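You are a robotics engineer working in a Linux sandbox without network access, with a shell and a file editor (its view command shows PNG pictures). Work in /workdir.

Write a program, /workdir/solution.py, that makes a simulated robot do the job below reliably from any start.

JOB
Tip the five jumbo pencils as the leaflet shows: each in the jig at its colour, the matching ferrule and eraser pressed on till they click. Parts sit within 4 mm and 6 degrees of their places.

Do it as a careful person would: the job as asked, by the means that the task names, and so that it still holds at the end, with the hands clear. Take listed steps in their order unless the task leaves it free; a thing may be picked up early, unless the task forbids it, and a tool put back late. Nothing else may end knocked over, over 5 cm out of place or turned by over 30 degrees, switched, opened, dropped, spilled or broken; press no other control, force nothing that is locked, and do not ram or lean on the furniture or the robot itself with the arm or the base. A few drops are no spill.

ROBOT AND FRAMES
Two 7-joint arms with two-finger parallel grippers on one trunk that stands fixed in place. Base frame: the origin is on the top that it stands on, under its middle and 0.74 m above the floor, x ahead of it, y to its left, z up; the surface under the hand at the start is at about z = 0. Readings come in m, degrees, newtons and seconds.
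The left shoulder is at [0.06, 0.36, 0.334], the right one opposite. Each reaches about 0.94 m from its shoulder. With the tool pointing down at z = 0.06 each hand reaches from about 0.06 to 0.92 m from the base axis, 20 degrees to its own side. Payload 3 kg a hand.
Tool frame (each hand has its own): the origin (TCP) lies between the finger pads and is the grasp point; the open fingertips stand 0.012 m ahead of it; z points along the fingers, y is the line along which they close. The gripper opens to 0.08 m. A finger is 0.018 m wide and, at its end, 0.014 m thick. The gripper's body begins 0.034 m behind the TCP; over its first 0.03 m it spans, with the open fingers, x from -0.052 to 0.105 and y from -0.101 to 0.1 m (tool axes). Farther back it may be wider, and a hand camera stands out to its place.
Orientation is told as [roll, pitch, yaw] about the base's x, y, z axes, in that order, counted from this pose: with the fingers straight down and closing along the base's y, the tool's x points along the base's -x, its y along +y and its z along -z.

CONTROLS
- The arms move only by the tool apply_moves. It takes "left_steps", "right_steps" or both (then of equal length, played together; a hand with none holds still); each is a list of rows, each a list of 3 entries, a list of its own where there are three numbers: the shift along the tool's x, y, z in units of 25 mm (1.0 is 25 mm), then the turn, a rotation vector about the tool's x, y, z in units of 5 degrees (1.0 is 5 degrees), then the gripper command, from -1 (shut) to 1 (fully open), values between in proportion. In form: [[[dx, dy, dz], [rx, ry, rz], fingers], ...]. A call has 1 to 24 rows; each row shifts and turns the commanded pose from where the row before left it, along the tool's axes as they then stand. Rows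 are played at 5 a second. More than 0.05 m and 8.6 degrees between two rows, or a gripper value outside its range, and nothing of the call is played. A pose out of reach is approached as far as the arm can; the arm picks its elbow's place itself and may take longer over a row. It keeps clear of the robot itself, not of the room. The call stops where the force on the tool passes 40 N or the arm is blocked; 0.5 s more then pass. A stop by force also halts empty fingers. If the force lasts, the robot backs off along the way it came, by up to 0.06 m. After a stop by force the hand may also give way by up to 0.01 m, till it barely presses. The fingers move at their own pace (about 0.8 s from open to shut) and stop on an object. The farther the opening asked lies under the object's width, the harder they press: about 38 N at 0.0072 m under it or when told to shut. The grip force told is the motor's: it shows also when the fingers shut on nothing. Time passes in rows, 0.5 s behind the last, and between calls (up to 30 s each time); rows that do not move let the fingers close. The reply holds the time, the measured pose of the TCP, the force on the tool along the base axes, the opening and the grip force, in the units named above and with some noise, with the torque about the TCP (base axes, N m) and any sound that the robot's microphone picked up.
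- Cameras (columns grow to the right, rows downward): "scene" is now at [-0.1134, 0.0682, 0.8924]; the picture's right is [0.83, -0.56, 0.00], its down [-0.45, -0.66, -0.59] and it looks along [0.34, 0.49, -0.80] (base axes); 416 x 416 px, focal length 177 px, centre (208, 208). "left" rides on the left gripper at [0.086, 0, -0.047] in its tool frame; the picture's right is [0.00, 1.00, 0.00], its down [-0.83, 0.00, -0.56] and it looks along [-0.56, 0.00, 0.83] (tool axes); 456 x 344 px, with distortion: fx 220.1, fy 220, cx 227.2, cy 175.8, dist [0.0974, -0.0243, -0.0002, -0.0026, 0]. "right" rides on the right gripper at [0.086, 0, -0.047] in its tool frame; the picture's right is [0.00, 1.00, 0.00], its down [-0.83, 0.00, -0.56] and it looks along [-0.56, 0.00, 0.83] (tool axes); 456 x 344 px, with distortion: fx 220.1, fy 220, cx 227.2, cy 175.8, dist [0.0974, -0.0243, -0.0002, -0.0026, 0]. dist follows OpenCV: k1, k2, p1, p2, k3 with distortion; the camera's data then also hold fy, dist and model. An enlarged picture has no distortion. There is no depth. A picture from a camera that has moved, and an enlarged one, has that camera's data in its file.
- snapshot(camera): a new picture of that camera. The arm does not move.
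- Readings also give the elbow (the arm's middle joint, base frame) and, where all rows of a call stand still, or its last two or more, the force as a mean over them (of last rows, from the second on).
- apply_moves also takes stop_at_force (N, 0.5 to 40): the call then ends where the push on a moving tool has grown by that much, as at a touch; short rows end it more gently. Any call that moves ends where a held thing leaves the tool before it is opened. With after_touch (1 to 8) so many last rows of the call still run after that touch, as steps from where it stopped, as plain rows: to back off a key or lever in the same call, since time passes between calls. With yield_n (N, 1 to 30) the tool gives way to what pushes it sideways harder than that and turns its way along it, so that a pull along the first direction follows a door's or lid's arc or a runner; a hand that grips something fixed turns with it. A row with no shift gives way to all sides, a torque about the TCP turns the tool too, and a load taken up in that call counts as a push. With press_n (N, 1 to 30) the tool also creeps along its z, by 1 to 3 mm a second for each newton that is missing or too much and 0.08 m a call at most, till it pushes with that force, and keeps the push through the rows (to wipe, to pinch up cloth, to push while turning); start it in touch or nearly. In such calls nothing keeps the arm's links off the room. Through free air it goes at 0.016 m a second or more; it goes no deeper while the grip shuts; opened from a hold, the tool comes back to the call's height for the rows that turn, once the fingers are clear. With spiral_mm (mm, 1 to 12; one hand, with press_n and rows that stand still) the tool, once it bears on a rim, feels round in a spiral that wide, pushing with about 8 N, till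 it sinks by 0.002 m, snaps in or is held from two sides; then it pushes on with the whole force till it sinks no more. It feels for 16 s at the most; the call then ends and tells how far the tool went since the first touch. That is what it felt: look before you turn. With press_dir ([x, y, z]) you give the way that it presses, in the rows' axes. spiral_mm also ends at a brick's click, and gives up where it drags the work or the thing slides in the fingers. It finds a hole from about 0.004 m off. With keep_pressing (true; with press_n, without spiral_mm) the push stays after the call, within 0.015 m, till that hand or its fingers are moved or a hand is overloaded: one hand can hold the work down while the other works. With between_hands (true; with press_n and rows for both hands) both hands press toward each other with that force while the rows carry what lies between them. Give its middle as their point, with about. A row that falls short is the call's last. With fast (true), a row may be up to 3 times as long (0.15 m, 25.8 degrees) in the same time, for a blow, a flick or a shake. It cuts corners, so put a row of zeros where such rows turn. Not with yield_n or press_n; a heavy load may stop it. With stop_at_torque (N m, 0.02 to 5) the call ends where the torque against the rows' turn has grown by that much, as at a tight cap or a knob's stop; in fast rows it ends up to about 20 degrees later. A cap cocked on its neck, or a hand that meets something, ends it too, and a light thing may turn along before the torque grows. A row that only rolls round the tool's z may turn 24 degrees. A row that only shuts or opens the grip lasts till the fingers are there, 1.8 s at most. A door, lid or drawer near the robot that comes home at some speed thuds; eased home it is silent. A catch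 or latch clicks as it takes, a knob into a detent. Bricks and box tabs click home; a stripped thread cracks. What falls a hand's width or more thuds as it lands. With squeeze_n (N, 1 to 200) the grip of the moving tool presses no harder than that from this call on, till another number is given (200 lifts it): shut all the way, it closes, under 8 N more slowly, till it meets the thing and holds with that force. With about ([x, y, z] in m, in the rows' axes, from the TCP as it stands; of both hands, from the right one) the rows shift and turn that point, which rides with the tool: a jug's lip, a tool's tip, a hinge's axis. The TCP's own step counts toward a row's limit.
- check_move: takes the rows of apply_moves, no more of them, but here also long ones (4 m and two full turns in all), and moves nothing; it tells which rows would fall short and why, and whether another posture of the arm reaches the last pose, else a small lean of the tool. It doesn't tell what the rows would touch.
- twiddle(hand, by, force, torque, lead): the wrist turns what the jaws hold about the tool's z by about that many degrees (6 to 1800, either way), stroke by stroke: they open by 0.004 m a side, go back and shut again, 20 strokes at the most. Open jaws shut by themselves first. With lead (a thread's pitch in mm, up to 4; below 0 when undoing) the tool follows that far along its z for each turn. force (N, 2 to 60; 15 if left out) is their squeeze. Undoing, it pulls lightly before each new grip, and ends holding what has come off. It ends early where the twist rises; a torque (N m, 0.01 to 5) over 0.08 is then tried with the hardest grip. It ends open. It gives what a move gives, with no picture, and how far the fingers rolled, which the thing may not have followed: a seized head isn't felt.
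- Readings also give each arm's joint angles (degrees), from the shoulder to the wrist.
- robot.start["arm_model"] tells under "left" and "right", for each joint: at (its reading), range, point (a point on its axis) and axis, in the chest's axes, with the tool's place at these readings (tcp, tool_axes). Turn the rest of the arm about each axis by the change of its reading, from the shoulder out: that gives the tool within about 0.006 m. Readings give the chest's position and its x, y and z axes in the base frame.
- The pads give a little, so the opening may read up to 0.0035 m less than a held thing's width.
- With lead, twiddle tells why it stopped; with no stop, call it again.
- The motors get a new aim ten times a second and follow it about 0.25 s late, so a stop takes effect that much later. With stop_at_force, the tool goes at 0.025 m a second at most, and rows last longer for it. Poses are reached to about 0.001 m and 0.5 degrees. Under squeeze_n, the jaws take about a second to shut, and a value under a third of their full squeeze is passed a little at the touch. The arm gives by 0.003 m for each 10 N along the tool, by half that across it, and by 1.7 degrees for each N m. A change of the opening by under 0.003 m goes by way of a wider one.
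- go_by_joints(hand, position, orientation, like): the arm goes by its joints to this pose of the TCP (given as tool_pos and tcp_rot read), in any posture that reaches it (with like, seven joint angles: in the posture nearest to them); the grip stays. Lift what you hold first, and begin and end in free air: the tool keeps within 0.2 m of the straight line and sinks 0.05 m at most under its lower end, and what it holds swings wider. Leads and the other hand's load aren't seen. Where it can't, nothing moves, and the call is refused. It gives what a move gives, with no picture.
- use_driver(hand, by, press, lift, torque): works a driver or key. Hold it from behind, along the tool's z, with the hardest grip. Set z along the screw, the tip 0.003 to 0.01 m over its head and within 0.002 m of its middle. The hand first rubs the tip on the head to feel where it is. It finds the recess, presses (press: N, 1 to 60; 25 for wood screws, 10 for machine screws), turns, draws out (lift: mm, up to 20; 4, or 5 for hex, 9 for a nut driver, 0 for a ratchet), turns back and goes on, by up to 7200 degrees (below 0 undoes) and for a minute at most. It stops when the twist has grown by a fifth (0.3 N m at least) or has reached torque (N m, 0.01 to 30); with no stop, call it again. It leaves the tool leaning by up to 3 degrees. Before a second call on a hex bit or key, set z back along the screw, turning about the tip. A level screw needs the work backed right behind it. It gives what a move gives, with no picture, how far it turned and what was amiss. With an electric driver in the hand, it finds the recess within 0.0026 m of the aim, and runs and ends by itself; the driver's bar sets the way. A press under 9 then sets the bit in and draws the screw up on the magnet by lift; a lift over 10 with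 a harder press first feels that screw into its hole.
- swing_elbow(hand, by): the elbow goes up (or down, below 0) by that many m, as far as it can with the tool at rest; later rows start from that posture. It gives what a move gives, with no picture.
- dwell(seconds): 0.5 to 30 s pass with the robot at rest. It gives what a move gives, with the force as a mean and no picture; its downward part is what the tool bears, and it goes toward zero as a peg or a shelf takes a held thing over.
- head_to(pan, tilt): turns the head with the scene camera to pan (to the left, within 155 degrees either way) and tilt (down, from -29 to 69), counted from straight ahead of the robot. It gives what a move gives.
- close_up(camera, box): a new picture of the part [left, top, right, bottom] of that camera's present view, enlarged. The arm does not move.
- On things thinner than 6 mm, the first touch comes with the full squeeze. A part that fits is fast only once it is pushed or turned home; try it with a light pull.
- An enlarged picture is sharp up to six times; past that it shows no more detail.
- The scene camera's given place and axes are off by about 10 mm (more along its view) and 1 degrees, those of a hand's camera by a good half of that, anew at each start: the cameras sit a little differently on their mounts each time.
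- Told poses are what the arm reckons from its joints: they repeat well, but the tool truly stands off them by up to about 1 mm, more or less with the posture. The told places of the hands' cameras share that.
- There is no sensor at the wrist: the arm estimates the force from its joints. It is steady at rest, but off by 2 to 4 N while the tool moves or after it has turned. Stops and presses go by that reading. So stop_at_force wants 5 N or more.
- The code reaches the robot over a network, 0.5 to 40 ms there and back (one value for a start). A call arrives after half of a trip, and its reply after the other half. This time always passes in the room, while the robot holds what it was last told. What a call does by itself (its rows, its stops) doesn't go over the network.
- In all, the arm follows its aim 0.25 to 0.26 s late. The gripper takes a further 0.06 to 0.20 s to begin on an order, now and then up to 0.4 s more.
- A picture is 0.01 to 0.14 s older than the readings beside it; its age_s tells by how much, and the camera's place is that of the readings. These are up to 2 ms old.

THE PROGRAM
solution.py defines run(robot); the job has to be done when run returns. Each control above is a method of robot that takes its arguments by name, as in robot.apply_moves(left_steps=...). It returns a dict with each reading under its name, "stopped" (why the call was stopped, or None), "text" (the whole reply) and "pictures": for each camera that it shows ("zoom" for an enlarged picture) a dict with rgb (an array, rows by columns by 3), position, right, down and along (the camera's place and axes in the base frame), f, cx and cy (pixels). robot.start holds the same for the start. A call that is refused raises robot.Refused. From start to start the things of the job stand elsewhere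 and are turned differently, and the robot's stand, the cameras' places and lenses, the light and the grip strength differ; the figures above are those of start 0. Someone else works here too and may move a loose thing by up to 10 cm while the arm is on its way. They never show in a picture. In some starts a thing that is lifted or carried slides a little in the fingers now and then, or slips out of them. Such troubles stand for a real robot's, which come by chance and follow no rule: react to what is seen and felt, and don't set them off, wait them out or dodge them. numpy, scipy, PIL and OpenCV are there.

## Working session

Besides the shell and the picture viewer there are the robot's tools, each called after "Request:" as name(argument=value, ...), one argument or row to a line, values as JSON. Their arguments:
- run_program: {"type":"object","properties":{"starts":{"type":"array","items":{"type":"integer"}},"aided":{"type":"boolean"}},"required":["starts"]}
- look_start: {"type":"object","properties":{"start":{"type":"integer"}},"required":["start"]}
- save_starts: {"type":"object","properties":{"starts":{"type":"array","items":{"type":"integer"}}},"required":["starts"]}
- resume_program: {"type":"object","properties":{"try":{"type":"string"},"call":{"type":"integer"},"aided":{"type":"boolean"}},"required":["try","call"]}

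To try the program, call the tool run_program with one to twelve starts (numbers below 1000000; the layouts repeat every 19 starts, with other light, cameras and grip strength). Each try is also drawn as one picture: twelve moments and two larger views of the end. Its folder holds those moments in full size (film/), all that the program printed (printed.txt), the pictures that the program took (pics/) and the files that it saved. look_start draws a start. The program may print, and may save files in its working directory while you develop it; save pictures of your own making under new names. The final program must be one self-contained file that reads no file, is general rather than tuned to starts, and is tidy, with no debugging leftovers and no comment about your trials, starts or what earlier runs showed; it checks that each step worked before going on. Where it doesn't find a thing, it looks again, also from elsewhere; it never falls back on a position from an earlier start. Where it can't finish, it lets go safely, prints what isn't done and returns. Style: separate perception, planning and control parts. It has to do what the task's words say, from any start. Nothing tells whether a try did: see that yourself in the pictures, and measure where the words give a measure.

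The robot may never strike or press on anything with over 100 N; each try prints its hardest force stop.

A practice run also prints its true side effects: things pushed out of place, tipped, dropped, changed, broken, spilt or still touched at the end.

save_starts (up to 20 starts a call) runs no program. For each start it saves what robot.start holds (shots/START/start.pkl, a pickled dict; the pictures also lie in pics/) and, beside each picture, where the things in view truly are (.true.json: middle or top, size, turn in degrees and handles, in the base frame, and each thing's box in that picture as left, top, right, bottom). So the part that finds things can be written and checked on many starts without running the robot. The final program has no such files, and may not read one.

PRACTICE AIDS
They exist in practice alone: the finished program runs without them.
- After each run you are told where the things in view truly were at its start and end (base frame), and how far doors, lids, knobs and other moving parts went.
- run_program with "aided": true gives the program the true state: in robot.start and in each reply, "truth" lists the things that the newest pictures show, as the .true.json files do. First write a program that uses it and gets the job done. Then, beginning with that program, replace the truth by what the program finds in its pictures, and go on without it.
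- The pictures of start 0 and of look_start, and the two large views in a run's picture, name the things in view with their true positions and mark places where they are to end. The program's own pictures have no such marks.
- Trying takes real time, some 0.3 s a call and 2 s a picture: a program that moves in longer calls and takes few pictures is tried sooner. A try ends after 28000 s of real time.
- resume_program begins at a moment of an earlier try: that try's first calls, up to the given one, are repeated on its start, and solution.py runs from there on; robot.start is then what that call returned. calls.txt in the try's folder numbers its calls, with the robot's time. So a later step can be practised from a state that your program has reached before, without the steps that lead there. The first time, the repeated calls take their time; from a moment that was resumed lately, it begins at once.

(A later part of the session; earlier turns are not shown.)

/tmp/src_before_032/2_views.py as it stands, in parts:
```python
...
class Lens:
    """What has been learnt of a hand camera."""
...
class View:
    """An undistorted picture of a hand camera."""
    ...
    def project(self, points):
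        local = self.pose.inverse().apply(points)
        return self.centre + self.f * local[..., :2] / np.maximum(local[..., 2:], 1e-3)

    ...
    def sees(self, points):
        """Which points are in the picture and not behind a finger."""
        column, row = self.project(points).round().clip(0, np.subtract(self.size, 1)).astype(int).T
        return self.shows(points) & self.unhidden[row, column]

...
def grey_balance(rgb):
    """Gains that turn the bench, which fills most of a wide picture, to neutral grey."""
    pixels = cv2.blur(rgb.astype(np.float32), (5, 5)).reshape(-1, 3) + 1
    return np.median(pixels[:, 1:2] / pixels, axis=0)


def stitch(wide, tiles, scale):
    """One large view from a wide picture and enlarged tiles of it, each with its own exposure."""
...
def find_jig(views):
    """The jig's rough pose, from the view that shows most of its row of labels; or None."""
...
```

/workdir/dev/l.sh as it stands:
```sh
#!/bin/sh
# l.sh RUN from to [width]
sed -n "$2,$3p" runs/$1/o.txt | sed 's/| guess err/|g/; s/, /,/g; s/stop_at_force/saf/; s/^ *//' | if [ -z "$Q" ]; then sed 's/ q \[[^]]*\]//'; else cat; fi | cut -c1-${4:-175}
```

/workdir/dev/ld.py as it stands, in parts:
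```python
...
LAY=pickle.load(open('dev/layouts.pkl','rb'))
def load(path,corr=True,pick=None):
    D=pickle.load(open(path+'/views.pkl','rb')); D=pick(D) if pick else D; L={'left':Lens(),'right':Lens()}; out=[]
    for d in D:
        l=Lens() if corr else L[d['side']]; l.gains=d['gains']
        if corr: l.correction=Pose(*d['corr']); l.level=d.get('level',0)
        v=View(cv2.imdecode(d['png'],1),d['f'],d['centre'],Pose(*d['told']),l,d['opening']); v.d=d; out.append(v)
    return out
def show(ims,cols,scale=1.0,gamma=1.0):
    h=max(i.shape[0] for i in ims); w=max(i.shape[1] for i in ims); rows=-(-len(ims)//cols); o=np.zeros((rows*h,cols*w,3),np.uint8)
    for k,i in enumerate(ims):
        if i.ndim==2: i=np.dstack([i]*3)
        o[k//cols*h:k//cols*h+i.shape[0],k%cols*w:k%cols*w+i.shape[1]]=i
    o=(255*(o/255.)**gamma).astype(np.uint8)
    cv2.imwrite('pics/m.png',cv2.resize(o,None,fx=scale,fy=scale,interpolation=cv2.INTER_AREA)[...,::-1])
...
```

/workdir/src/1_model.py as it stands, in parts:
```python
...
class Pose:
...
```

```bash
cd /workdir; cat dev/ld.py | head -60; cat dev/w.py; ls runs/035_start76 runs/035_start76/film; ls runs/035_start76/pics | tail -4; du -sh runs; df -h . | tail -1; for r in runs/035*; do tail -1 $r/o.txt; done
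```

```text
import glob,pickle,sys,time
for _f in sorted(glob.glob('src/*.py')): exec(compile(open(_f).read(),_f,'exec'))
LAY=pickle.load(open('dev/layouts.pkl','rb'))
def load(path,corr=True,pick=None):
    D=pickle.load(open(path+'/views.pkl','rb')); D=pick(D) if pick else D; L={'left':Lens(),'right':Lens()}; out=[]
    for d in D:
        l=Lens() if corr else L[d['side']]; l.gains=d['gains']
        if corr: l.correction=Pose(*d['corr']); l.level=d.get('level',0)
        v=View(cv2.imdecode(d['png'],1),d['f'],d['centre'],Pose(*d['told']),l,d['opening']); v.d=d; out.append(v)
    return out
def show(ims,cols,scale=1.0,gamma=1.0):
    h=max(i.shape[0] for i in ims); w=max(i.shape[1] for i in ims); rows=-(-len(ims)//cols); o=np.zeros((rows*h,cols*w,3),np.uint8)
    for k,i in enumerate(ims):
        if i.ndim==2: i=np.dstack([i]*3)
        o[k//cols*h:k//cols*h+i.shape[0],k%cols*w:k%cols*w+i.shape[1]]=i
    o=(255*(o/255.)**gamma).astype(np.uint8)
    cv2.imwrite('pics/m.png',cv2.resize(o,None,fx=scale,fy=scale,interpolation=cv2.INTER_AREA)[...,::-1])
PAL=dict(red=(255,0,0),wood=(160,110,60),yellow=(255,255,0),green=(0,255,0),blue=(0,90,255),purple=(220,0,255))
def paint(v):
    o=v.rgb//3
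    for c,m in v.masks.items(): o[m]=PAL[c]
    return o
def loadcal(path):
    V=load(path,False); rough=find_jig([v for v in V if v.d['tag']=='survey'])
    for side in('right','left'):
        vs=[v for v in V if v.d['side']==side and v.d['tag'] in('survey','cal')]; j=calibrate(vs[0].lens,vs,[v for v in V if v.d['side']==side and v.d['tag'] in('survey','first','fingers')],rough)
    return V,j
def load14(s):
    V=load('runs/014_start%d'%s,False); p,R,L=pickle.load(open('dev/cal14.pkl','rb'))[s]
    for v in V: c=L[v.d['side']]; v.lens.correction=Pose(c[0],c[1]); v.lens.level=c[2]
    return [v for v in V if v.d['tag']=='survey'],Bench([Part(k,c) for k in(PENCIL,FERRULE,ERASER) for c in COLOURS],Pose(p,R))
TN={'pencil':'jumbo pencil','ferrule':'ferrule','eraser':'eraser plug'}
def draw_bench(V,b):
    top=TopView(V); w=[top._layer(v,v.unhidden,0.01) for v in V]
    im=(sum(top._layer(v,v.rgb,0.01)*x[...,None] for v,x in zip(V,w))/np.maximum(sum(w),1)[...,None]).astype(np.uint8)
    for S,col in((b.leaflets,(255,0,0)),(b.trays+b.jig_solids(),(0,255,0)),(b.clutter,(0,255,255)),([p.solid() for p in b.parts if p.pose is not None],(255,255,255))):
        for s in S:
            cs=contours(top.cover([s],0)); cv2.polylines(im,cs,True,col)
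            if S is b.clutter: cv2.putText(im,'%d'%(s.top*1000),tuple(cs[0][0].tolist()),0,0.35,col)
    return im[30:380]
def score(b,T):
    out=[]
    for p in b.parts:
        if p.pose is None: out.append(str(p)+' MISSING'); continue
        t=min([t for t in T if t['name']==TN[p.kind.name]],key=lambda t:np.linalg.norm(t['centre']-p.middle))
        out.append('%s%s %.1f/%d%s'%(p.colour[0],p.kind.name[0],np.linalg.norm(t['centre']-p.middle)*1000,getattr(p,'match',0)*100,('' if p.upright else 'L')+('!' if p.upright==(t['tilt']>45) else '')))
    return ' '.join(out)
def draw_fit(v,kind,colour,pose,span=(-1,1),size=300,pad=0.012):
    P=pose.apply(np.outer(np.clip(span,0,kind.length),UP)); px=v.project(P); c=px.mean(0); h=np.abs(px-c).max()+pad*v.f/v.depth(P).min(); k=size/2/h
    M=np.array([[k,0,size/2-k*c[0]],[0,k,size/2-k*c[1]]]); im=cv2.warpAffine(np.clip(v.rgb*v.lens.gains,0,255).astype(np.uint8),M,(size,size))
    for _e in find_edges([v],kind,colour,pose,span,0.003):
        pts,n,off=_e.points,_e.normals,_e.offsets
        W=pose.apply(pts); a=v.project(W); e=a+n*(off*v.f/v.depth(W))[:,None]
        for p,q in zip(a,e):
            cv2.circle(im,tuple((M@np.r_[p,1]).round().astype(int).tolist()),0,(255,255,255))
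            if np.isfinite(q[0]): cv2.circle(im,tuple((M@np.r_[q,1]).round().astype(int).tolist()),1,(0,255,255))
    return im

def load_bench(path):
    d=pickle.load(open(path,'rb')); sol=lambda S:[Solid(Pose(p,R),h,r) for p,R,h,r in S]
exec(open('dev/ld.py').read())
ims=[]
for a in sys.argv[1:]:
    r,ns=a.split(':'); ns=[int(n) for n in ns.split(',')]
    for n,v in zip(ns,load('runs/'+r,True,lambda D:[D[n] for n in ns])):
        im=np.clip(v.rgb*v.lens.gains,0,255).astype(np.uint8); ps=Pose(*v.d['fit'])
        for h in (0,0.108,0.13,0.138): cv2.circle(im,tuple(v.project(ps.apply(UP*h)).astype(int).tolist()),2,(0,255,255),-1)
        cv2.putText(im,r[-4:]+':%d'%n,(3,12),0,0.45,(255,255,255)); ims.append(im)
print(ims[0].shape); show(ims,3,1,0.7)
runs/035_start76:
bench1.pkl
bench2.pkl
bench3.pkl
calls.txt
film
film.png
o.txt
pics
printed.txt
solution.py
views.pkl

runs/035_start76/film:
00_0s.png
01_37s.png
02_73s.png
03_108s.png
04_154s.png
05_270s.png
06_423s.png
07_584s.png
08_771s.png
09_901s.png
10_1055s.png
11_1199s.png
991_zoom.json
991_zoom.png
997_zoom.json
997_zoom.png
10G	runs
/dev/vda        252G   12G   70G  15% /
END real 1802 cpu 188 sim 1198.8
END real 2281 cpu 260 sim 1460.2
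END real 1727 cpu 211 sim 1031.3
END real 2011 cpu 211 sim 1302.7
END real 2048 cpu 247 sim 1318.4
END real 1552 cpu 149 sim 982.4
END real 1552 cpu 145 sim 965.4
END real 1865 cpu 236 sim 1225.8
```

View /workdir/runs/035_start78/film.png

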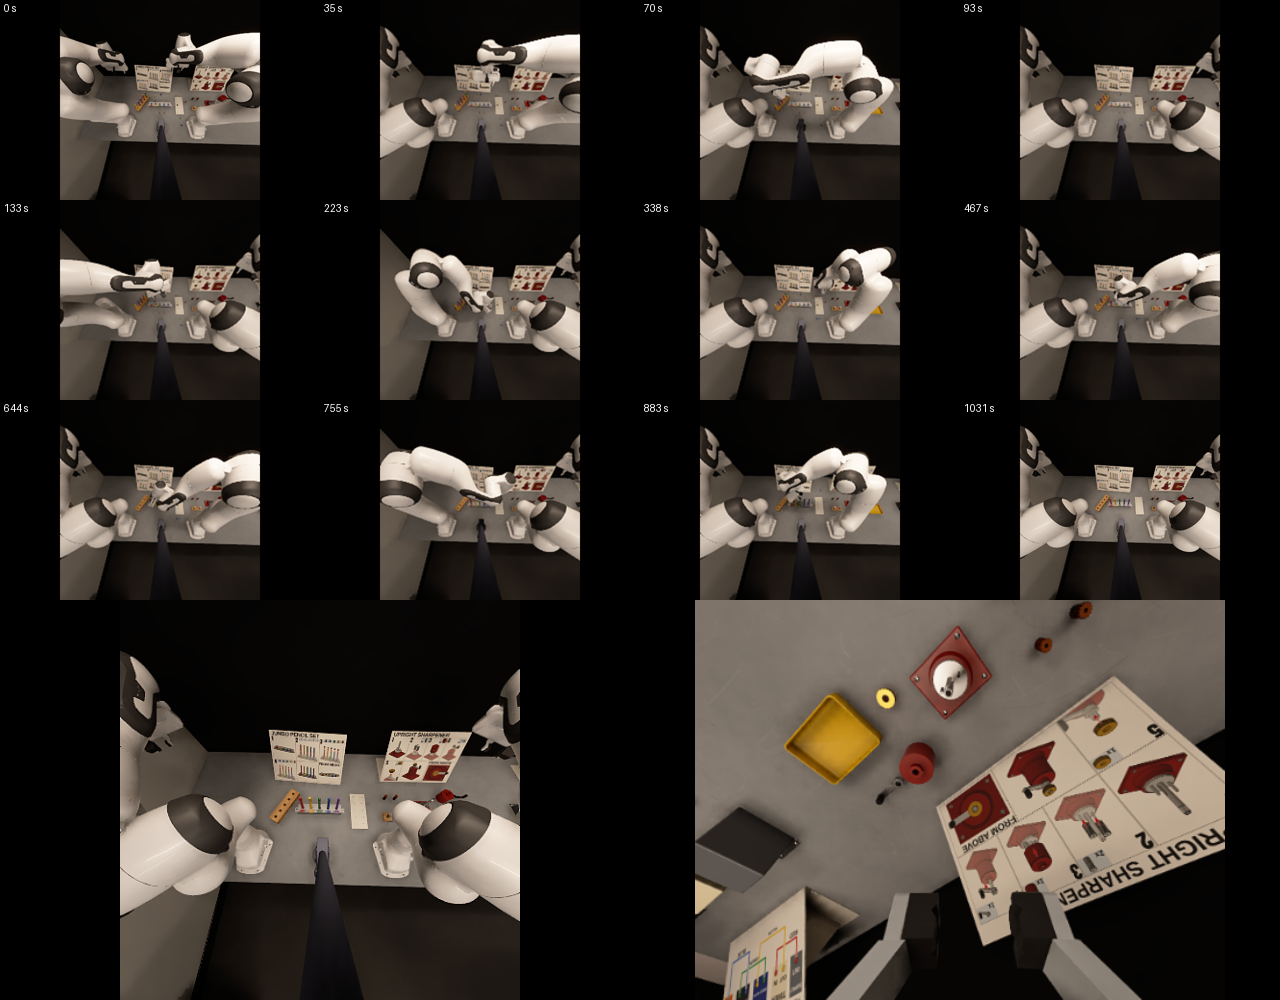

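```bash
cd /workdir && ls runs/035_start76/pics | wc -l; ls runs/035_start76/pics | sort -n | tail -2; cat runs/035_start76/pics/997_zoom.json; echo; sed -n '500,503p' runs/035_start76/calls.txt | cut -c1-200; grep -c snap runs/035_start76/calls.txt; for r in runs/035*; do echo $r $(grep -c "snap" $r/o.txt); done
```

```text
906
1166_zoom.json
1166_zoom.png
{"position": [0.1515, 0.1746, 0.2933], "right": [0.8658, 0.5004, -0.0021], "down": [0.4944, -0.8548, 0.1574], "along": [0.0769, -0.1374, -0.9875], "f": 783.6, "cx": 234.2, "cy": -154.0, "age_s": 0.11}
500 595.6 s apply_moves
501 598.2 s apply_moves
502 598.2 s close_up
503 599.5 s go_by_joints
0
runs/035_start76 10
runs/035_start77 10
runs/035_start78 10
runs/035_start79 10
runs/035_start80 10
runs/035_start81 10
runs/035_start82 10
runs/035_start83 10
```

```bash
cd /workdir && cat > dev/fin.py <<'EOF'
# fin.py RUNDIR... : the jig's plane (x = const) as the last survey's pictures show it, from two sides
exec(open('dev/ld.py').read())
import json,os,re
rows=[]
for r in sys.argv[1:]:
    s=int(re.search(r'start(\d+)',r).group(1)); J=[t for t in LAY[s%19] if 'jig' in t['name']]
    fs=sorted(glob.glob(r+'/pics/*_zoom.json'),key=lambda f:int(os.path.basename(f).split('_')[0]))[-90:]
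    L=Lens(); V=[]
    for k in range(0,90,10):
        vs=[]
        for f in fs[k:k+10]:
            d=json.load(open(f)); R=Rotation.from_matrix(np.column_stack([d['right'],d['down'],d['along']])).as_matrix()
            vs.append(View(cv2.imread(f[:-4]+'png')[...,::-1].copy(),d['f'],np.array([d['cx'],d['cy']])-0.5,Pose(np.array(d['position']),R),L,0.08))
        if L.gains is None: L.gains=grey_balance(vs[0].rgb)
        V.append(stitch(vs[0],vs[1:],3))
    c=np.array(J[0]['centre']) if J else find_jig(V).p
    P=np.array([[c[0],c[1]+y,z] for y,z in((0.14,0.19),(-0.14,0.19),(-0.14,0.0),(0.14,0.0))])
    V=[v for v in V if v.sees(np.array([[c[0],c[1]+y,0.166] for y in(0.1,0,-0.1)])).all()]
    v=max(V,key=lambda v:np.linalg.norm((v.told.p-c)[:2])*min(1,abs(v.told.p[0]-c[0])/0.08))
    px=v.project(np.array([[c[0],c[1]+y,z] for y in(0.11,-0.11) for z in(0.03,0.175)])); m=(px.min(0)+px.max(0))/2; k=min(640/(np.ptp(px[:,0])+20),230/(np.ptp(px[:,1])+50))
    im=cv2.warpAffine(v.rgb,np.array([[k,0,320-k*m[0]],[0,k,115-k*m[1]]]),(640,230),flags=cv2.INTER_CUBIC)
    cv2.putText(im,str(s),(3,14),0,0.5,(255,255,255)); rows.append(im)
show(rows,2,1,0.75)
EOF
rm -f pics/m.png; python dev/fin.py runs/035_start*
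```

```text
(no output)
```

View /workdir/pics/m.png

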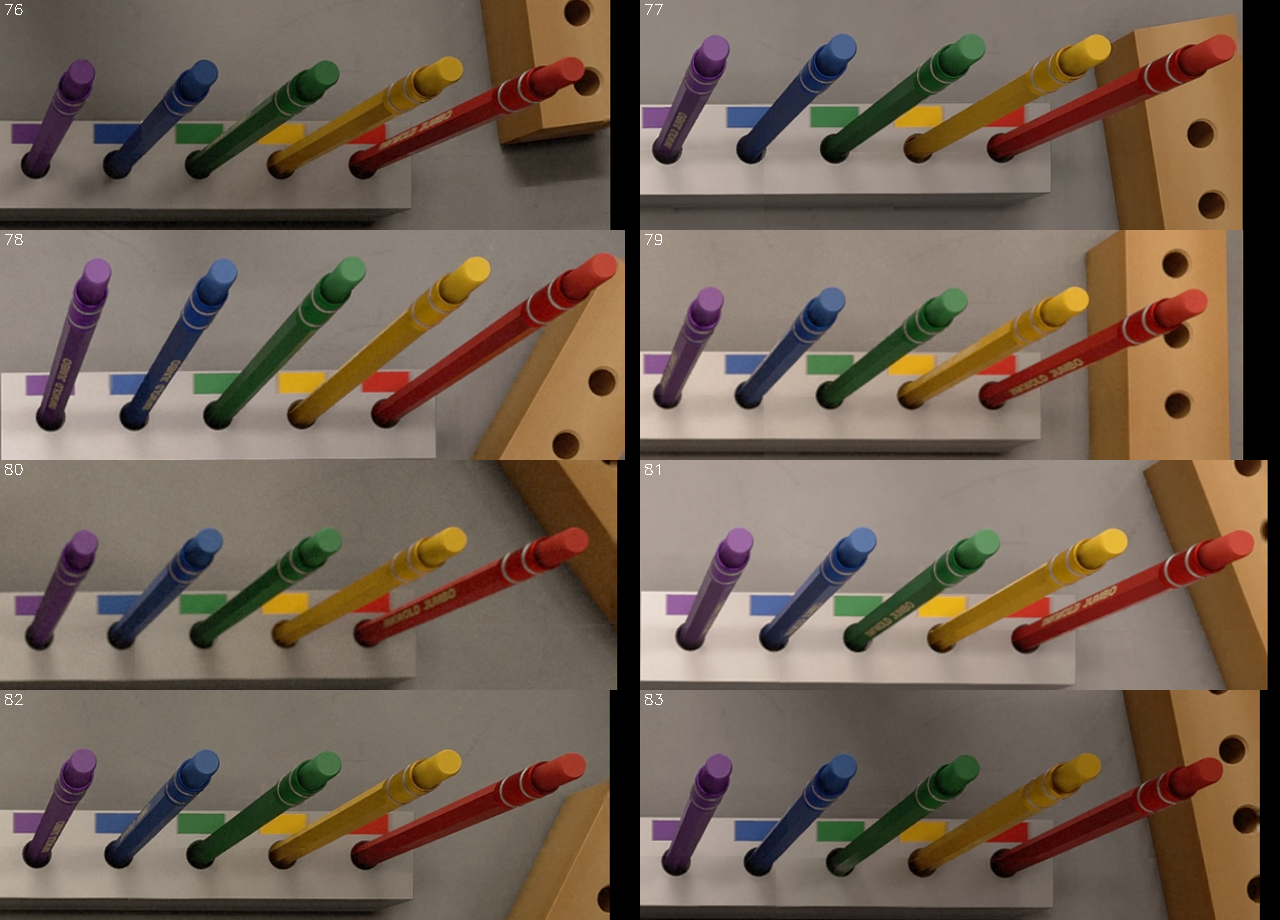

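```bash
cd /workdir && grep -n "PRINT" runs/035_start{76,79,80,83}/o.txt | cut -c1-120; n=$(grep -n "PRINT Trying" runs/035_start79/o.txt | head -1 | cut -d: -f1); dev/l.sh 035_start79 $((n-62)) $((n+18)) 150
```

```text
runs/035_start76/o.txt:388:PRINT Trying again: the purple pencil did not go home
runs/035_start76/o.txt:453:PRINT Setback: the yellow ferrule is not where it was
runs/035_start76/o.txt:945:PRINT All five pencils stand in the jig with their ferrules and erasers clicked on.
runs/035_start79/o.txt:426:PRINT Trying again: the yellow ferrule did not go home
runs/035_start79/o.txt:453:PRINT Trying again: the yellow ferrule did not go home
runs/035_start79/o.txt:480:PRINT Trying again: the yellow ferrule did not go home
runs/035_start79/o.txt:505:PRINT Setback: the yellow ferrule did not go home
runs/035_start79/o.txt:770:PRINT Setback: the left arm stopped: stopped in row 3 (left hand): the held thing left the to
runs/035_start79/o.txt:993:PRINT All five pencils stand in the jig with their ferrules and erasers clicked on.
runs/035_start80/o.txt:482:PRINT Setback: the blue ferrule slipped out
runs/035_start80/o.txt:545:PRINT Trying again: no free way for the arm
runs/035_start80/o.txt:576:PRINT Setback: the blue ferrule slipped out
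runs/035_start80/o.txt:647:PRINT Trying again: the blue pencil is not where it was
runs/035_start80/o.txt:760:PRINT Setback: the green eraser slipped out
runs/035_start80/o.txt:978:PRINT All five pencils stand in the jig with their ferrules and erasers clicked on.
runs/035_start83/o.txt:242:PRINT Setback: the green eraser is not where it was
runs/035_start83/o.txt:309:PRINT Trying again: the left arm strays from its way
runs/035_start83/o.txt:925:PRINT All five pencils stand in the jig with their ferrules and erasers clicked on.
#454 ap r 526.3 [0.2956,0.1304,0.1947] [-0.3,24.3,-60.2] F [0.8,0.8,0.5] 0.0129   
fit v52 n1 red pencil  match 0.93 moved [0.1,-0.3,0.2]  | guess 
fit v52 n1 red pencil  match 0.93 moved [0.1,-0.3,0.2]  | guess 
#456 ap r 527.7 [0.34,0.1556,0.1944] [-0.3,24.3,-60.2] F [2.1,-2.0,0.0] 0.0129   
fit v53 n1 red pencil  match 0.82 moved [0.1,0.5,-0.0]  | guess 
fit v53 n2 red pencil  match 0.86 moved [-0.4,0.3,0.4]  | guess 
fit v54 n1 red ferrule HELD match 0.91 moved [-0.0,0.1,0.3]  | guess 
#459 ap r 529.0 [0.3054,0.1632,0.1947] [0.4,24.6,-59.5] F [0.9,-0.7,-1.7] 0.0129   
#460 ap r 531.5 [0.305,0.1644,0.1697] [0.4,24.6,-59.5] F [0.7,0.4,2.7] 0.0129 {'saf': 9}  
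#461 ap r 534.6 [0.3062,0.1639,0.1572] [0.4,24.6,-59.5] F [-0.3,-0.2,0.4] 0.0129 {'saf': 7} stopped in row 11 (right hand): the force on the tool chan
#462 ap r 536.1 [0.3061,0.1631,0.1574] [0.4,24.6,-59.5] F [-1.2,-1.2,-1.8] 0.0257   
#463 ap r 538.1 [0.3058,0.1634,0.187] [0.4,24.6,-59.5] F [0.9,0.4,-0.3] 0.0257 {'saf': 20}  
fit v55 n1 red ferrule  match 0.98 moved [-0.1,0.2,-0.0]  | guess 
fit v55 n1 red ferrule  match 0.98 moved [-0.1,0.2,-0.0]  | guess 
#465 ap r 539.3 [0.3068,0.1643,0.2122] [0.3,24.6,-60.0] F [1.5,1.4,2.2] 0.0257   
PLAN yellow ferrule left cost 2.3 place None  cpu 1.5
> pick left yellow ferrule cpu 123
#466 go r 543.5 [0.5162,-0.2317,0.363] [11.6,7.3,-43.8] F [2.5,0.5,-0.2] 0.0257 {'dq': 0.3}  
#467 go r 545.5 [0.2991,-0.5601,0.4574] [0.3,-0.3,-39.8] F [1.8,2.4,0.7] 0.0257 {'dq': 0.4}  
#468 ap r 546.2 [0.2996,-0.5599,0.4573] [0.1,-0.2,-39.9] F [1.3,1.5,0.3] 0.0257   
#469 go l 547.8 [0.4028,0.4908,0.2096] [0.3,12.2,0.0] F [-1.1,-0.5,1.8] 0.0261 {'dq': 0.6}  
#470 ap l 548.5 [0.4025,0.491,0.2098] [0.2,12.1,0.1] F [-1.6,-0.3,1.8] 0.0261   
fit v56 n1 yellow ferrule  match 0.40 moved [-2.7,1.9,-0.3]  | guess 
fit v56 n1 yellow ferrule  match 0.40 moved [-2.7,1.9,-0.3]  | guess 
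#473 ap l 551.1 [0.4048,0.4921,0.0489] [-0.4,11.8,0.0] F [-1.7,-0.6,1.9] 0.0261   
#474 ap l 552.1 [0.4047,0.4921,0.049] [-0.4,11.8,-0.1] F [-1.7,-0.6,1.9] 0.0261   
fit v57 n1 yellow ferrule  match 0.55 moved [-0.5,-0.0,0.8]  | guess 
fit v57 n2 yellow ferrule  match 0.47 moved [-0.9,0.5,1.1]  | guess 
#476 ap l 553.1 [0.4049,0.4932,0.0502] [0.2,12.2,0.0] F [-1.9,-0.7,2.1] 0.0261   
#477 ap l 556.0 [0.4052,0.4934,0.0194] [0.1,12.2,0.1] F [0.3,-0.2,1.2] 0.0261 {'saf': 9}  
edge off [0.4,0.4,-0.1] was [0.1,0.2,30.7]
#478 ap l 557.7 [0.4052,0.4934,0.0194] [0.1,12.2,0.1] F [0.1,0.0,1.3] 0.0097   
#479 ap l 559.5 [0.4049,0.4936,0.0501] [0.2,12.2,0.1] F [-0.6,0.0,-0.4] 0.0097 {'saf': 20}  
#480 ap l 561.8 [0.4017,0.4904,0.2101] [0.2,12.0,0.1] F [-1.0,0.6,-1.4] 0.0097   
fit v58 n1 yellow ferrule HELD match 0.94 moved [-0.2,-0.1,-0.5]  | guess 
> mount left cpu 123
#482 go l 563.4 [0.4076,0.2856,0.2103] [0.1,11.6,-50.3] F [1.5,2.0,-1.6] 0.0097 {'dq': 1.1}  
#483 go l 564.9 [0.3059,0.1177,0.2095] [-0.2,12.3,-100.3] F [1.0,1.2,-2.9] 0.0097 {'dq': 0.9}  
#484 ap l 565.6 [0.3063,0.118,0.2096] [-0.2,12.4,-100.2] F [1.3,1.4,-3.1] 0.0097   
#486 ap l 566.5 [0.3043,0.1176,0.1924] [0.3,12.9,-100.0] F [0.7,2.2,-2.9] 0.0097   
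#487 ap l 567.7 [0.2761,0.1025,0.1925] [0.3,12.9,-100.0] F [1.2,1.8,-2.3] 0.0097   
fit v59 n1 yellow pencil  match 0.68 moved [0.6,-0.6,0.2]  | guess 
fit v59 n1 yellow pencil  match 0.68 moved [0.6,-0.6,0.2]  | guess 
#489 ap l 569.1 [0.326,0.0936,0.1922] [0.3,12.9,-100.0] F [0.8,2.8,-2.6] 0.0097   
fit v60 n1 yellow pencil  match 0.74 moved [-0.2,0.7,-0.1]  | guess 
fit v60 n2 yellow pencil  match 0.70 moved [-0.4,0.3,0.3]  | guess 
fit v61 n1 yellow ferrule HELD match 0.95 moved [-0.1,-0.1,0.1]  | guess 
#492 ap l 570.3 [0.3044,0.1178,0.1928] [-0.2,12.4,-99.6] F [1.7,1.6,-4.1] 0.0097   
#493 ap l 572.9 [0.304,0.1177,0.1682] [-0.2,12.4,-99.6] F [-0.2,-0.6,1.8] 0.0097 {'saf': 9}  
#494 ap l 575.0 [0.3051,0.1171,0.1628] [-0.2,12.4,-99.6] F [-0.2,0.4,0.4] 0.0097 {'saf': 7} stopped in row 8 (left hand): the force on the tool change
#495 ap l 575.9 [0.3043,0.1184,0.1688] [-0.2,12.4,-99.6] F [0.5,-0.2,0.2] 0.0097 {'saf': 20}  
#496 ap l 578.2 [0.3043,0.1145,0.163] [-0.2,12.4,-99.6] F [0.4,0.1,3.3] 0.0097 {'saf': 7} stopped in row 9 (left hand): the force on the tool changed 
#497 ap l 579.1 [0.3043,0.1155,0.1686] [-0.2,12.4,-99.6] F [0.2,0.6,-0.2] 0.0097 {'saf': 20}  
#498 ap l 581.3 [0.3047,0.1198,0.1631] [-0.2,12.4,-99.6] F [-1.5,-1.0,0.9] 0.0097 {'saf': 7} stopped in row 8 (left hand): the force on the tool chang
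#499 ap l 582.2 [0.3048,0.1199,0.1685] [-0.2,12.4,-99.6] F [0.7,-0.4,-0.2] 0.0097 {'saf': 20}  
#500 ap l 584.4 [0.307,0.1174,0.1629] [-0.2,12.4,-99.6] F [-0.3,-0.2,0.6] 0.0097 {'saf': 7} stopped in row 8 (left hand): the force on the tool change
#501 ap l 585.3 [0.306,0.1176,0.1686] [-0.2,12.4,-99.6] F [-0.1,0.6,-0.3] 0.0097 {'saf': 20}  
#502 ap l 587.3 [0.3031,0.1178,0.1631] [-0.2,12.4,-99.6] F [-0.3,0.0,-0.2] 0.0097 {'saf': 7} stopped in row 8 (left hand): the force on the tool chang
#503 ap l 588.2 [0.3032,0.1188,0.1686] [-0.2,12.4,-99.6] F [-0.1,-0.2,0.5] 0.0097 {'saf': 20}  
!! MISHAP in mount the yellow ferrule did not go home
#504 ap l 590.2 [0.3029,0.1185,0.1988] [-0.2,12.4,-99.6] F [0.3,-0.1,-0.5] 0.0097 {'saf': 20}  
#505 ap l 591.1 [0.3063,0.1175,0.2095] [-0.2,12.4,-100.5] F [-0.1,-0.4,0.4] 0.0097   
PRINT Trying again: the yellow ferrule did not go home
> mount left cpu 123
#506 go l 592.9 [0.3069,0.1186,0.2091] [-0.1,12.6,-50.4] F [-0.6,-0.1,1.0] 0.0097 {'dq': 1.5}  
#507 ap l 593.6 [0.3069,0.1187,0.209] [-0.1,12.6,-49.9] F [-0.1,-0.2,0.8] 0.0097   
#509 ap l 594.5 [0.3053,0.1177,0.1931] [-0.1,12.6,-49.9] F [-0.4,-1.4,1.2] 0.0097   
#510 ap l 595.6 [0.2985,0.0859,0.1933] [0.1,12.9,-50.1] F [0.1,0.2,2.2] 0.0097   
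fit v62 n1 yellow pencil  match 0.94 moved [0.9,-0.5,0.3]  | guess 
fit v62 n1 yellow pencil  match 0.94 moved [0.9,-0.5,0.3]  | guess 
#512 ap l 597.0 [0.3377,0.1196,0.1934] [-0.4,12.5,-49.8] F [-0.5,-1.1,2.0] 0.0097   
fit v63 n1 yellow pencil  match 0.87 moved [-0.2,0.2,-0.1]  | guess 
fit v63 n2 yellow pencil  match 0.89 moved [-0.3,0.1,0.2]  | guess 
fit v64 n1 yellow ferrule HELD match 0.94 moved [-0.1,-0.1,0.0]  | guess 
#515 ap l 598.3 [0.3045,0.1177,0.1923] [0.2,13.1,-50.1] F [-0.1,0.0,1.9] 0.0097   
#516 ap l 600.8 [0.3045,0.1174,0.1679] [0.1,13.1,-50.1] F [0.3,0.6,-0.5] 0.0097 {'saf': 9}  
#517 ap l 602.8 [0.3055,0.1182,0.163] [0.1,13.1,-50.1] F [-0.3,0.1,1.1] 0.0097 {'saf': 7} stopped in row 7 (left hand): the force on the tool changed 
#518 ap l 603.7 [0.3043,0.1185,0.1685] [0.1,13.1,-50.1] F [0.2,-0.5,-0.3] 0.0097 {'saf': 20}  
#519 ap l 605.9 [0.3079,0.1166,0.163] [0.1,13.1,-50.1] F [-0.6,-0.1,2.0] 0.0097 {'saf': 7} stopped in row 8 (left hand): the force on the tool changed
#520 ap l 606.8 [0.307,0.1176,0.1688] [0.1,13.1,-50.1] F [0.4,-0.3,-1.0] 0.0097 {'saf': 20}  
#521 ap l 609.1 [0.3029,0.1181,0.1629] [0.1,13.1,-50.1] F [-0.3,0.0,1.9] 0.0097 {'saf': 7} stopped in row 9 (left hand): the force on the tool changed
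```

```bash
cd /workdir && grep -n "BENCH\|PLAN yellow\|yellow ferrule\|yellow eraser" runs/035_start79/o.txt | sed 's/| guess//' | awk -F: '$1<380 || ($1>505 && $1<600)' | cut -c1-420; cat src/4_bench.py
```

```text
97:BENCH rp [0.352, 0.282, 0.077]; yp [0.226, 0.279, 0.076]; gp [0.394, 0.283, 0.077]; bp [0.268, 0.28, 0.076]; pp [0.31, 0.28, 0.077]; rf [0.254, -0.231, 0.009]; yf [0.095, -0.114, 0.016]; gf [0.351, -0.105, 0.009]; bf [0.2, -0.242, 0.009]; pf [0.228, -0.108, 0.016]; re [0.383, -0.217, 0.01]; ye [0.595, -0.121, 0.01]; ge [0.17, 0.05, 0.01]; be [0.417, 0.01, 0.01]; pe [0.371, -0.033, 0.01] seated 0
129:PLAN yellow ferrule left cost 4.6 place [0.3, 0.471, 0.0]  cpu 18.0
130:> pick left yellow ferrule cpu 102
137:  fit v14 n1 yellow ferrule  match 0.57 moved [-1.8, -0.8, 0.7]   
138:  fit v14 n1 yellow ferrule  match 0.57 moved [-1.8, -0.8, 0.7]   
141:  fit v15 n1 yellow ferrule  match 0.71 moved [-4.6, 0.5, 2.0]   
142:  fit v15 n2 yellow ferrule  match 0.50 moved [-1.0, 0.1, -0.6]   
149:  fit v16 n1 yellow ferrule HELD match 0.61 moved [-0.6, 0.1, 0.4]   
154:  fit v17 n1 yellow ferrule HELD match 0.63 moved [-0.6, 0.0, 0.4]   
159:  fit v18 n1 yellow ferrule  match 0.66 moved [0.4, 0.4, 0.5]   
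160:  fit v18 n1 yellow ferrule  match 0.66 moved [0.4, 0.4, 0.5]   
200:PLAN yellow pencil right cost 5.1 place None  cpu 1.5
379:PLAN yellow ferrule left cost 2.3 place None  cpu 1.5
512:  fit v71 n1 yellow ferrule HELD match 0.96 moved [-0.1, 0.0, -0.2]   
517:  fit v72 n1 yellow ferrule  match 0.55 moved [0.5, -0.5, 1.0]   
518:  fit v72 n1 yellow ferrule  match 0.55 moved [0.5, -0.5, 1.0]   
546:BENCH rp [0.306, 0.167, 0.075]; yp [0.306, 0.119, 0.075]; gp [0.306, 0.071, 0.075]; bp [0.306, 0.023, 0.075]; pp [0.306, -0.025, 0.075]; rf [0.306, 0.166, 0.144]; yf [0.595, -0.121, 0.009]; gf [0.351, -0.105, 0.009]; bf [0.2, -0.242, 0.009]; pf [0.228, -0.108, 0.015]; re [0.383, -0.217, 0.01]; ye [0.399, 0.493, 0.01]; ge [0.17, 0.05, 0.01]; be [0.461, -0.169, 0.01]; pe [0.371, -0.033, 0.01] seated 6


# --- The whole bench, from a row of views from above

class TopView:
    """Maps of the bench: what the views agree on at a given height."""

    CELL = 0.002

    def __init__(self, views):
        self.views = views
        across = [view.pose.p[1] for view in views]
        self._corner = np.array([-0.08, min(across) - 0.3])
        self._shape = (420, int((max(across) - min(across) + 0.55) / self.CELL))

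    def point(self, cells, height=0.0):
        return np.insert(self._corner + np.multiply(cells, self.CELL), 2, height, axis=-1)

    def _layer(self, view, image, height):
        pixels = np.float32([(0, 0), (1, 0), (1, 1), (0, 1)]) * np.float32(view.size)
        cells = (view.on_level(pixels, height)[:, :2] - self._corner) / self.CELL
        onto = cv2.getPerspectiveTransform(pixels, np.float32(cells[:, ::-1]))
        return cv2.warpPerspective(cv2.blur(np.float32(image), (3, 3)), onto, self._shape[::-1])

    def votes(self, mask_of, height):
        """The share of the views that have each cell within their mask."""
        votes = sum(self._layer(v, mask_of(v) & v.unhidden, height) for v in self.views)
        return votes / np.maximum(sum(self._layer(v, v.unhidden, height) for v in self.views), 1.3)

    def edges(self, image_of, height):
        """Which way an image rises across its edges, in x and in y, and where it was seen."""
        total, count = 0.0, 0.0
        for view in self.views:
            seen = cv2.erode(self._layer(view, view.unhidden, height), np.ones((7, 7))) > 0.99
            layer = cv2.GaussianBlur(self._layer(view, image_of(view), height), (0, 0), 1.2)
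            slope = np.array(np.gradient(layer))
            total, count = total + seen * slope / (np.hypot(*slope) + 0.04), count + seen
        return np.float32([*total / np.maximum(count, 1), count > 0])

    def peaks(self, score, least, apart):
        """The cells where a score is highest, best first."""
        score = score.copy()
        while score.max() > least:
            cell = np.unravel_index(score.argmax(), score.shape)
            cv2.circle(score, (int(cell[1]), int(cell[0])), int(apart / self.CELL), 0, -1)
            yield cell

    def outlines(self, edges, corners, yaws, least):
        """Poses at which a chain of corners (anticlockwise round the bright side) lies on edges."""
        reach = int(np.linalg.norm(corners, axis=1).max() / self.CELL) + 2
        best, best_yaw = np.zeros((2, *self._shape), np.float32)
        for yaw in yaws:
            chain = np.array(corners) @ turn(UP, yaw)[:2, :2].T / self.CELL + reach
            kernel = np.zeros((2 * reach + 1, 2 * reach + 1, 3), np.float32)
            for a, b in zip(chain, chain[1:]):
                rows, columns = np.linspace(a, b, int(np.linalg.norm(b - a))).round().astype(int).T
                np.add.at(kernel, (rows, columns), np.r_[unit(b - a)[::-1] * (-1, 1), -0.2])
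            kernel /= np.linalg.norm(kernel, axis=2).sum()
            score = sum(cv2.filter2D(edges[i], -1, kernel[..., i], borderType=cv2.BORDER_CONSTANT)
                        for i in range(3))
            best_yaw[score > best], best = yaw, np.maximum(score, best)
        return [Pose(self.point(cell), turn(UP, best_yaw[cell]))
                for cell in self.peaks(best, least, 0.35)]

    def cover(self, solids, margin):
        """The cells over which any of these solids stands."""
        covered = np.zeros(self._shape, np.uint8)
        for solid in solids:
            cells = (solid.corners(margin)[:, :2] - self._corner)[:, ::-1] / self.CELL
            cv2.fillConvexPoly(covered, cv2.convexHull(cells.round().astype(np.int32)), 1)
        return covered.astype(bool)


def brightness(view):
    return view.brightness


def find_leaflets(top, jig):
    """The tent cards beyond the jig, by the long straight edge on which their front stands."""
    width = LEAFLET_SIZE[1]
    fronts = top.outlines(top.edges(brightness, 0.0), [(0, width / 2), (0, -width / 2)],
                          np.arange(-40, 40.1, 1.0), 0.15)
    return [solid for front in fronts if front.p[0] > jig.p[0] for solid in leaflet_solids(front)]


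def find_trays(top):
    """The wooden pencil block and the pale tip board."""
    trays = []
    for size, image_of in ((BLOCK_SIZE, lambda view: view.mask("wood")), (BOARD_SIZE, brightness)):
        corners = np.array([(1, 1), (-1, 1), (-1, -1), (1, -1), (1, 1)]) * size[:2] / 2
        found = top.outlines(top.edges(image_of, size[2]), corners, np.arange(0, 180, 2), 0.1)
        trays += [Solid.slab(foot, size, 0.0005) for foot in found[:1]]
    return trays


def low_votes(top, colour):
    """Where the colour is on the bench or on one of the low things on it."""
    return np.max([top.votes(lambda view: view.mask(colour), height)
                   for height in (0.008, 0.018, 0.03, 0.042)], axis=0)


def standing_out(votes):
    """Keeps the patches that are no larger than a part."""
    return cv2.blur(votes, (5, 5)) - 1.5 * cv2.blur(votes, (21, 21))


def find_in_seat(views, bench, part):
    """The pose of a part if the views show it in its seat, with nothing on it; or None."""
    seated = replace(part, pose=bench.seat(part))
    seen = fit_rod(views, part.kind, part.colour, seated.pose, SEATED, seated.span)
    near = np.linalg.norm(seen.middle - seated.middle) < 0.004
    return seen.pose if near and credible([seen]) else None


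def find_pencil(top, colour, bench):
    """The pose of a pencil: in the block, standing elsewhere, or lying; or None."""
    votes = np.mean([top.votes(lambda view: view.mask(colour), height)
                     for height in np.linspace(0.045, 0.125, 6)], axis=0)
    peaks = itertools.islice(top.peaks(standing_out(votes), 0.12, 0.02), 3)
    tries = [fit_rod(top.views, PENCIL, colour, Pose(np.r_[spot[:2], height]),
                     Leeway(0.01, 0.003, 0.5, 0.5), span=(0.09, 1))
             for spot in [*map(top.point, peaks), *bench.block_holes()]
             for height in {BLOCK_FLOOR, bench.ground(spot)}]
    for patch in contours(low_votes(top, colour) > 0.55):
        if 0.07 < max(cv2.minAreaRect(patch)[1]) * top.CELL < 0.17:
            line = cv2.fitLine(np.float32(patch[:, ::-1]), cv2.DIST_L2, 0, 0.01, 0.01)[:, 0]
            for axis in np.outer((1, -1), np.r_[line[:2], 0]):
                guess = Pose(top.point(line[2:], 0.012) - axis * 0.065, axes_along(axis))
                tries.append(fit_rod(top.views, PENCIL, colour, guess,
                                     Leeway(0.02, 0.02, 10, 15, reach=0.012)))
    return next((bench.rested(PENCIL, sighting.pose) for sighting in credible(tries)), None)


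def find_tips(top, colour, bench, taken):
    """The poses of the loose ferrule and eraser of a colour, by kind; no two at the same spot."""
    score = standing_out(low_votes(top, colour) * ~taken)
    spots = [top.point(cell) for cell in itertools.islice(top.peaks(score, 0.25, 0.012), 5)]
    tries = [sighting for spot in spots
             for sighting in identify(top.views, colour, spot, bench.ground(spot))]
    chosen = []
    for sighting in credible(tries):
        if not any(sighting.kind is other.kind
                   or np.linalg.norm(sighting.middle - other.middle) < 0.009 for other in chosen):
            chosen.append(sighting)
    return {sighting.kind: bench.rested(sighting.kind, sighting.pose) for sighting in chosen}


def find_clutter(top, taken):
    """Boxes round the coloured things that do not belong to the job.

    A thing reaches as high as the views agree on edges above it.
    """
    votes = np.maximum(*(top.votes(lambda view: view.tints > 0, height) for height in (0.01, 0.02)))
    ground = cv2.morphologyEx(np.uint8((votes > 0.6) & ~taken), cv2.MORPH_OPEN, np.ones((4, 4)))
    ground = cv2.morphologyEx(ground, cv2.MORPH_CLOSE, np.ones((13, 13)))
    heights = np.arange(0.01, 0.15, 0.006)
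    layers = np.array([np.hypot(*top.edges(brightness, height)[:2]) for height in heights])
    boxes = []
    for patch in contours(ground):
        (column, row), sides, angle = cv2.minAreaRect(patch)
        foot = Pose(top.point((row, column)), turn(UP, -angle))
        size = np.array([sides[1], sides[0], 0]) * top.CELL
        agreement = np.sort(layers[:, top.cover([Solid.slab(foot, size)], 0.004)])[:, -12]
        height = heights[agreement > 0.87 * agreement.max()].max(initial=0.035) + 0.004
        boxes.append(Solid.slab(foot, size + UP * height, 0.003))
    return boxes


def read_bench(views, bench):
    """Bring all that is known of the bench up to date; gives the parts seen in their seats."""
    if len(views) < 3:
        raise Mishap("too little of the bench was seen")
    top = TopView(views)
    bench.leaflets = find_leaflets(top, bench.jig) or bench.leaflets
    bench.trays = find_trays(top)
    seated = {}
    for part in bench.parts:
        if pose := find_in_seat(views, bench, part):
            seated |= {under: bench.seat(under) for under in bench.stack(part)} | {part: pose}
    for view, face in itertools.product(views, bench.leaflets):   # they show pictures of parts
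        view.blank(face.corners(-0.008))
    pencils = [bench.part(PENCIL, colour) for colour in COLOURS]
    for pencil in pencils:
        pencil.fitted = pencil in seated or bench.part(FERRULE, pencil.colour).fitted
        pencil.pose = bench.seat(pencil) if pencil.fitted \
            else find_pencil(top, pencil.colour, bench)
    labels = Solid(bench.jig @ Pose(jig_point("green", LABEL_OFFSET)), (0.006, JIG_SIZE[1] / 2, 0))
    taken = top.cover([pencil.solid() for pencil in pencils if pencil.pose] + [labels], 0.001)
    for colour in COLOURS:
        tips = [bench.part(kind, colour) for kind in (FERRULE, ERASER)]
        found = {} if tips[-1] in seated else find_tips(top, colour, bench, taken)
        for tip in tips:
            tip.fitted &= tip in seated or tip.kind not in found
            if not tip.fitted:
                tip.note(seated.get(tip) or found.get(tip.kind))
    known = MAST + bench.jig_solids() + bench.leaflets + bench.trays + bench.part_solids()
    bench.clutter = find_clutter(top, top.cover(known, 0.008))
    return set(seated)
```

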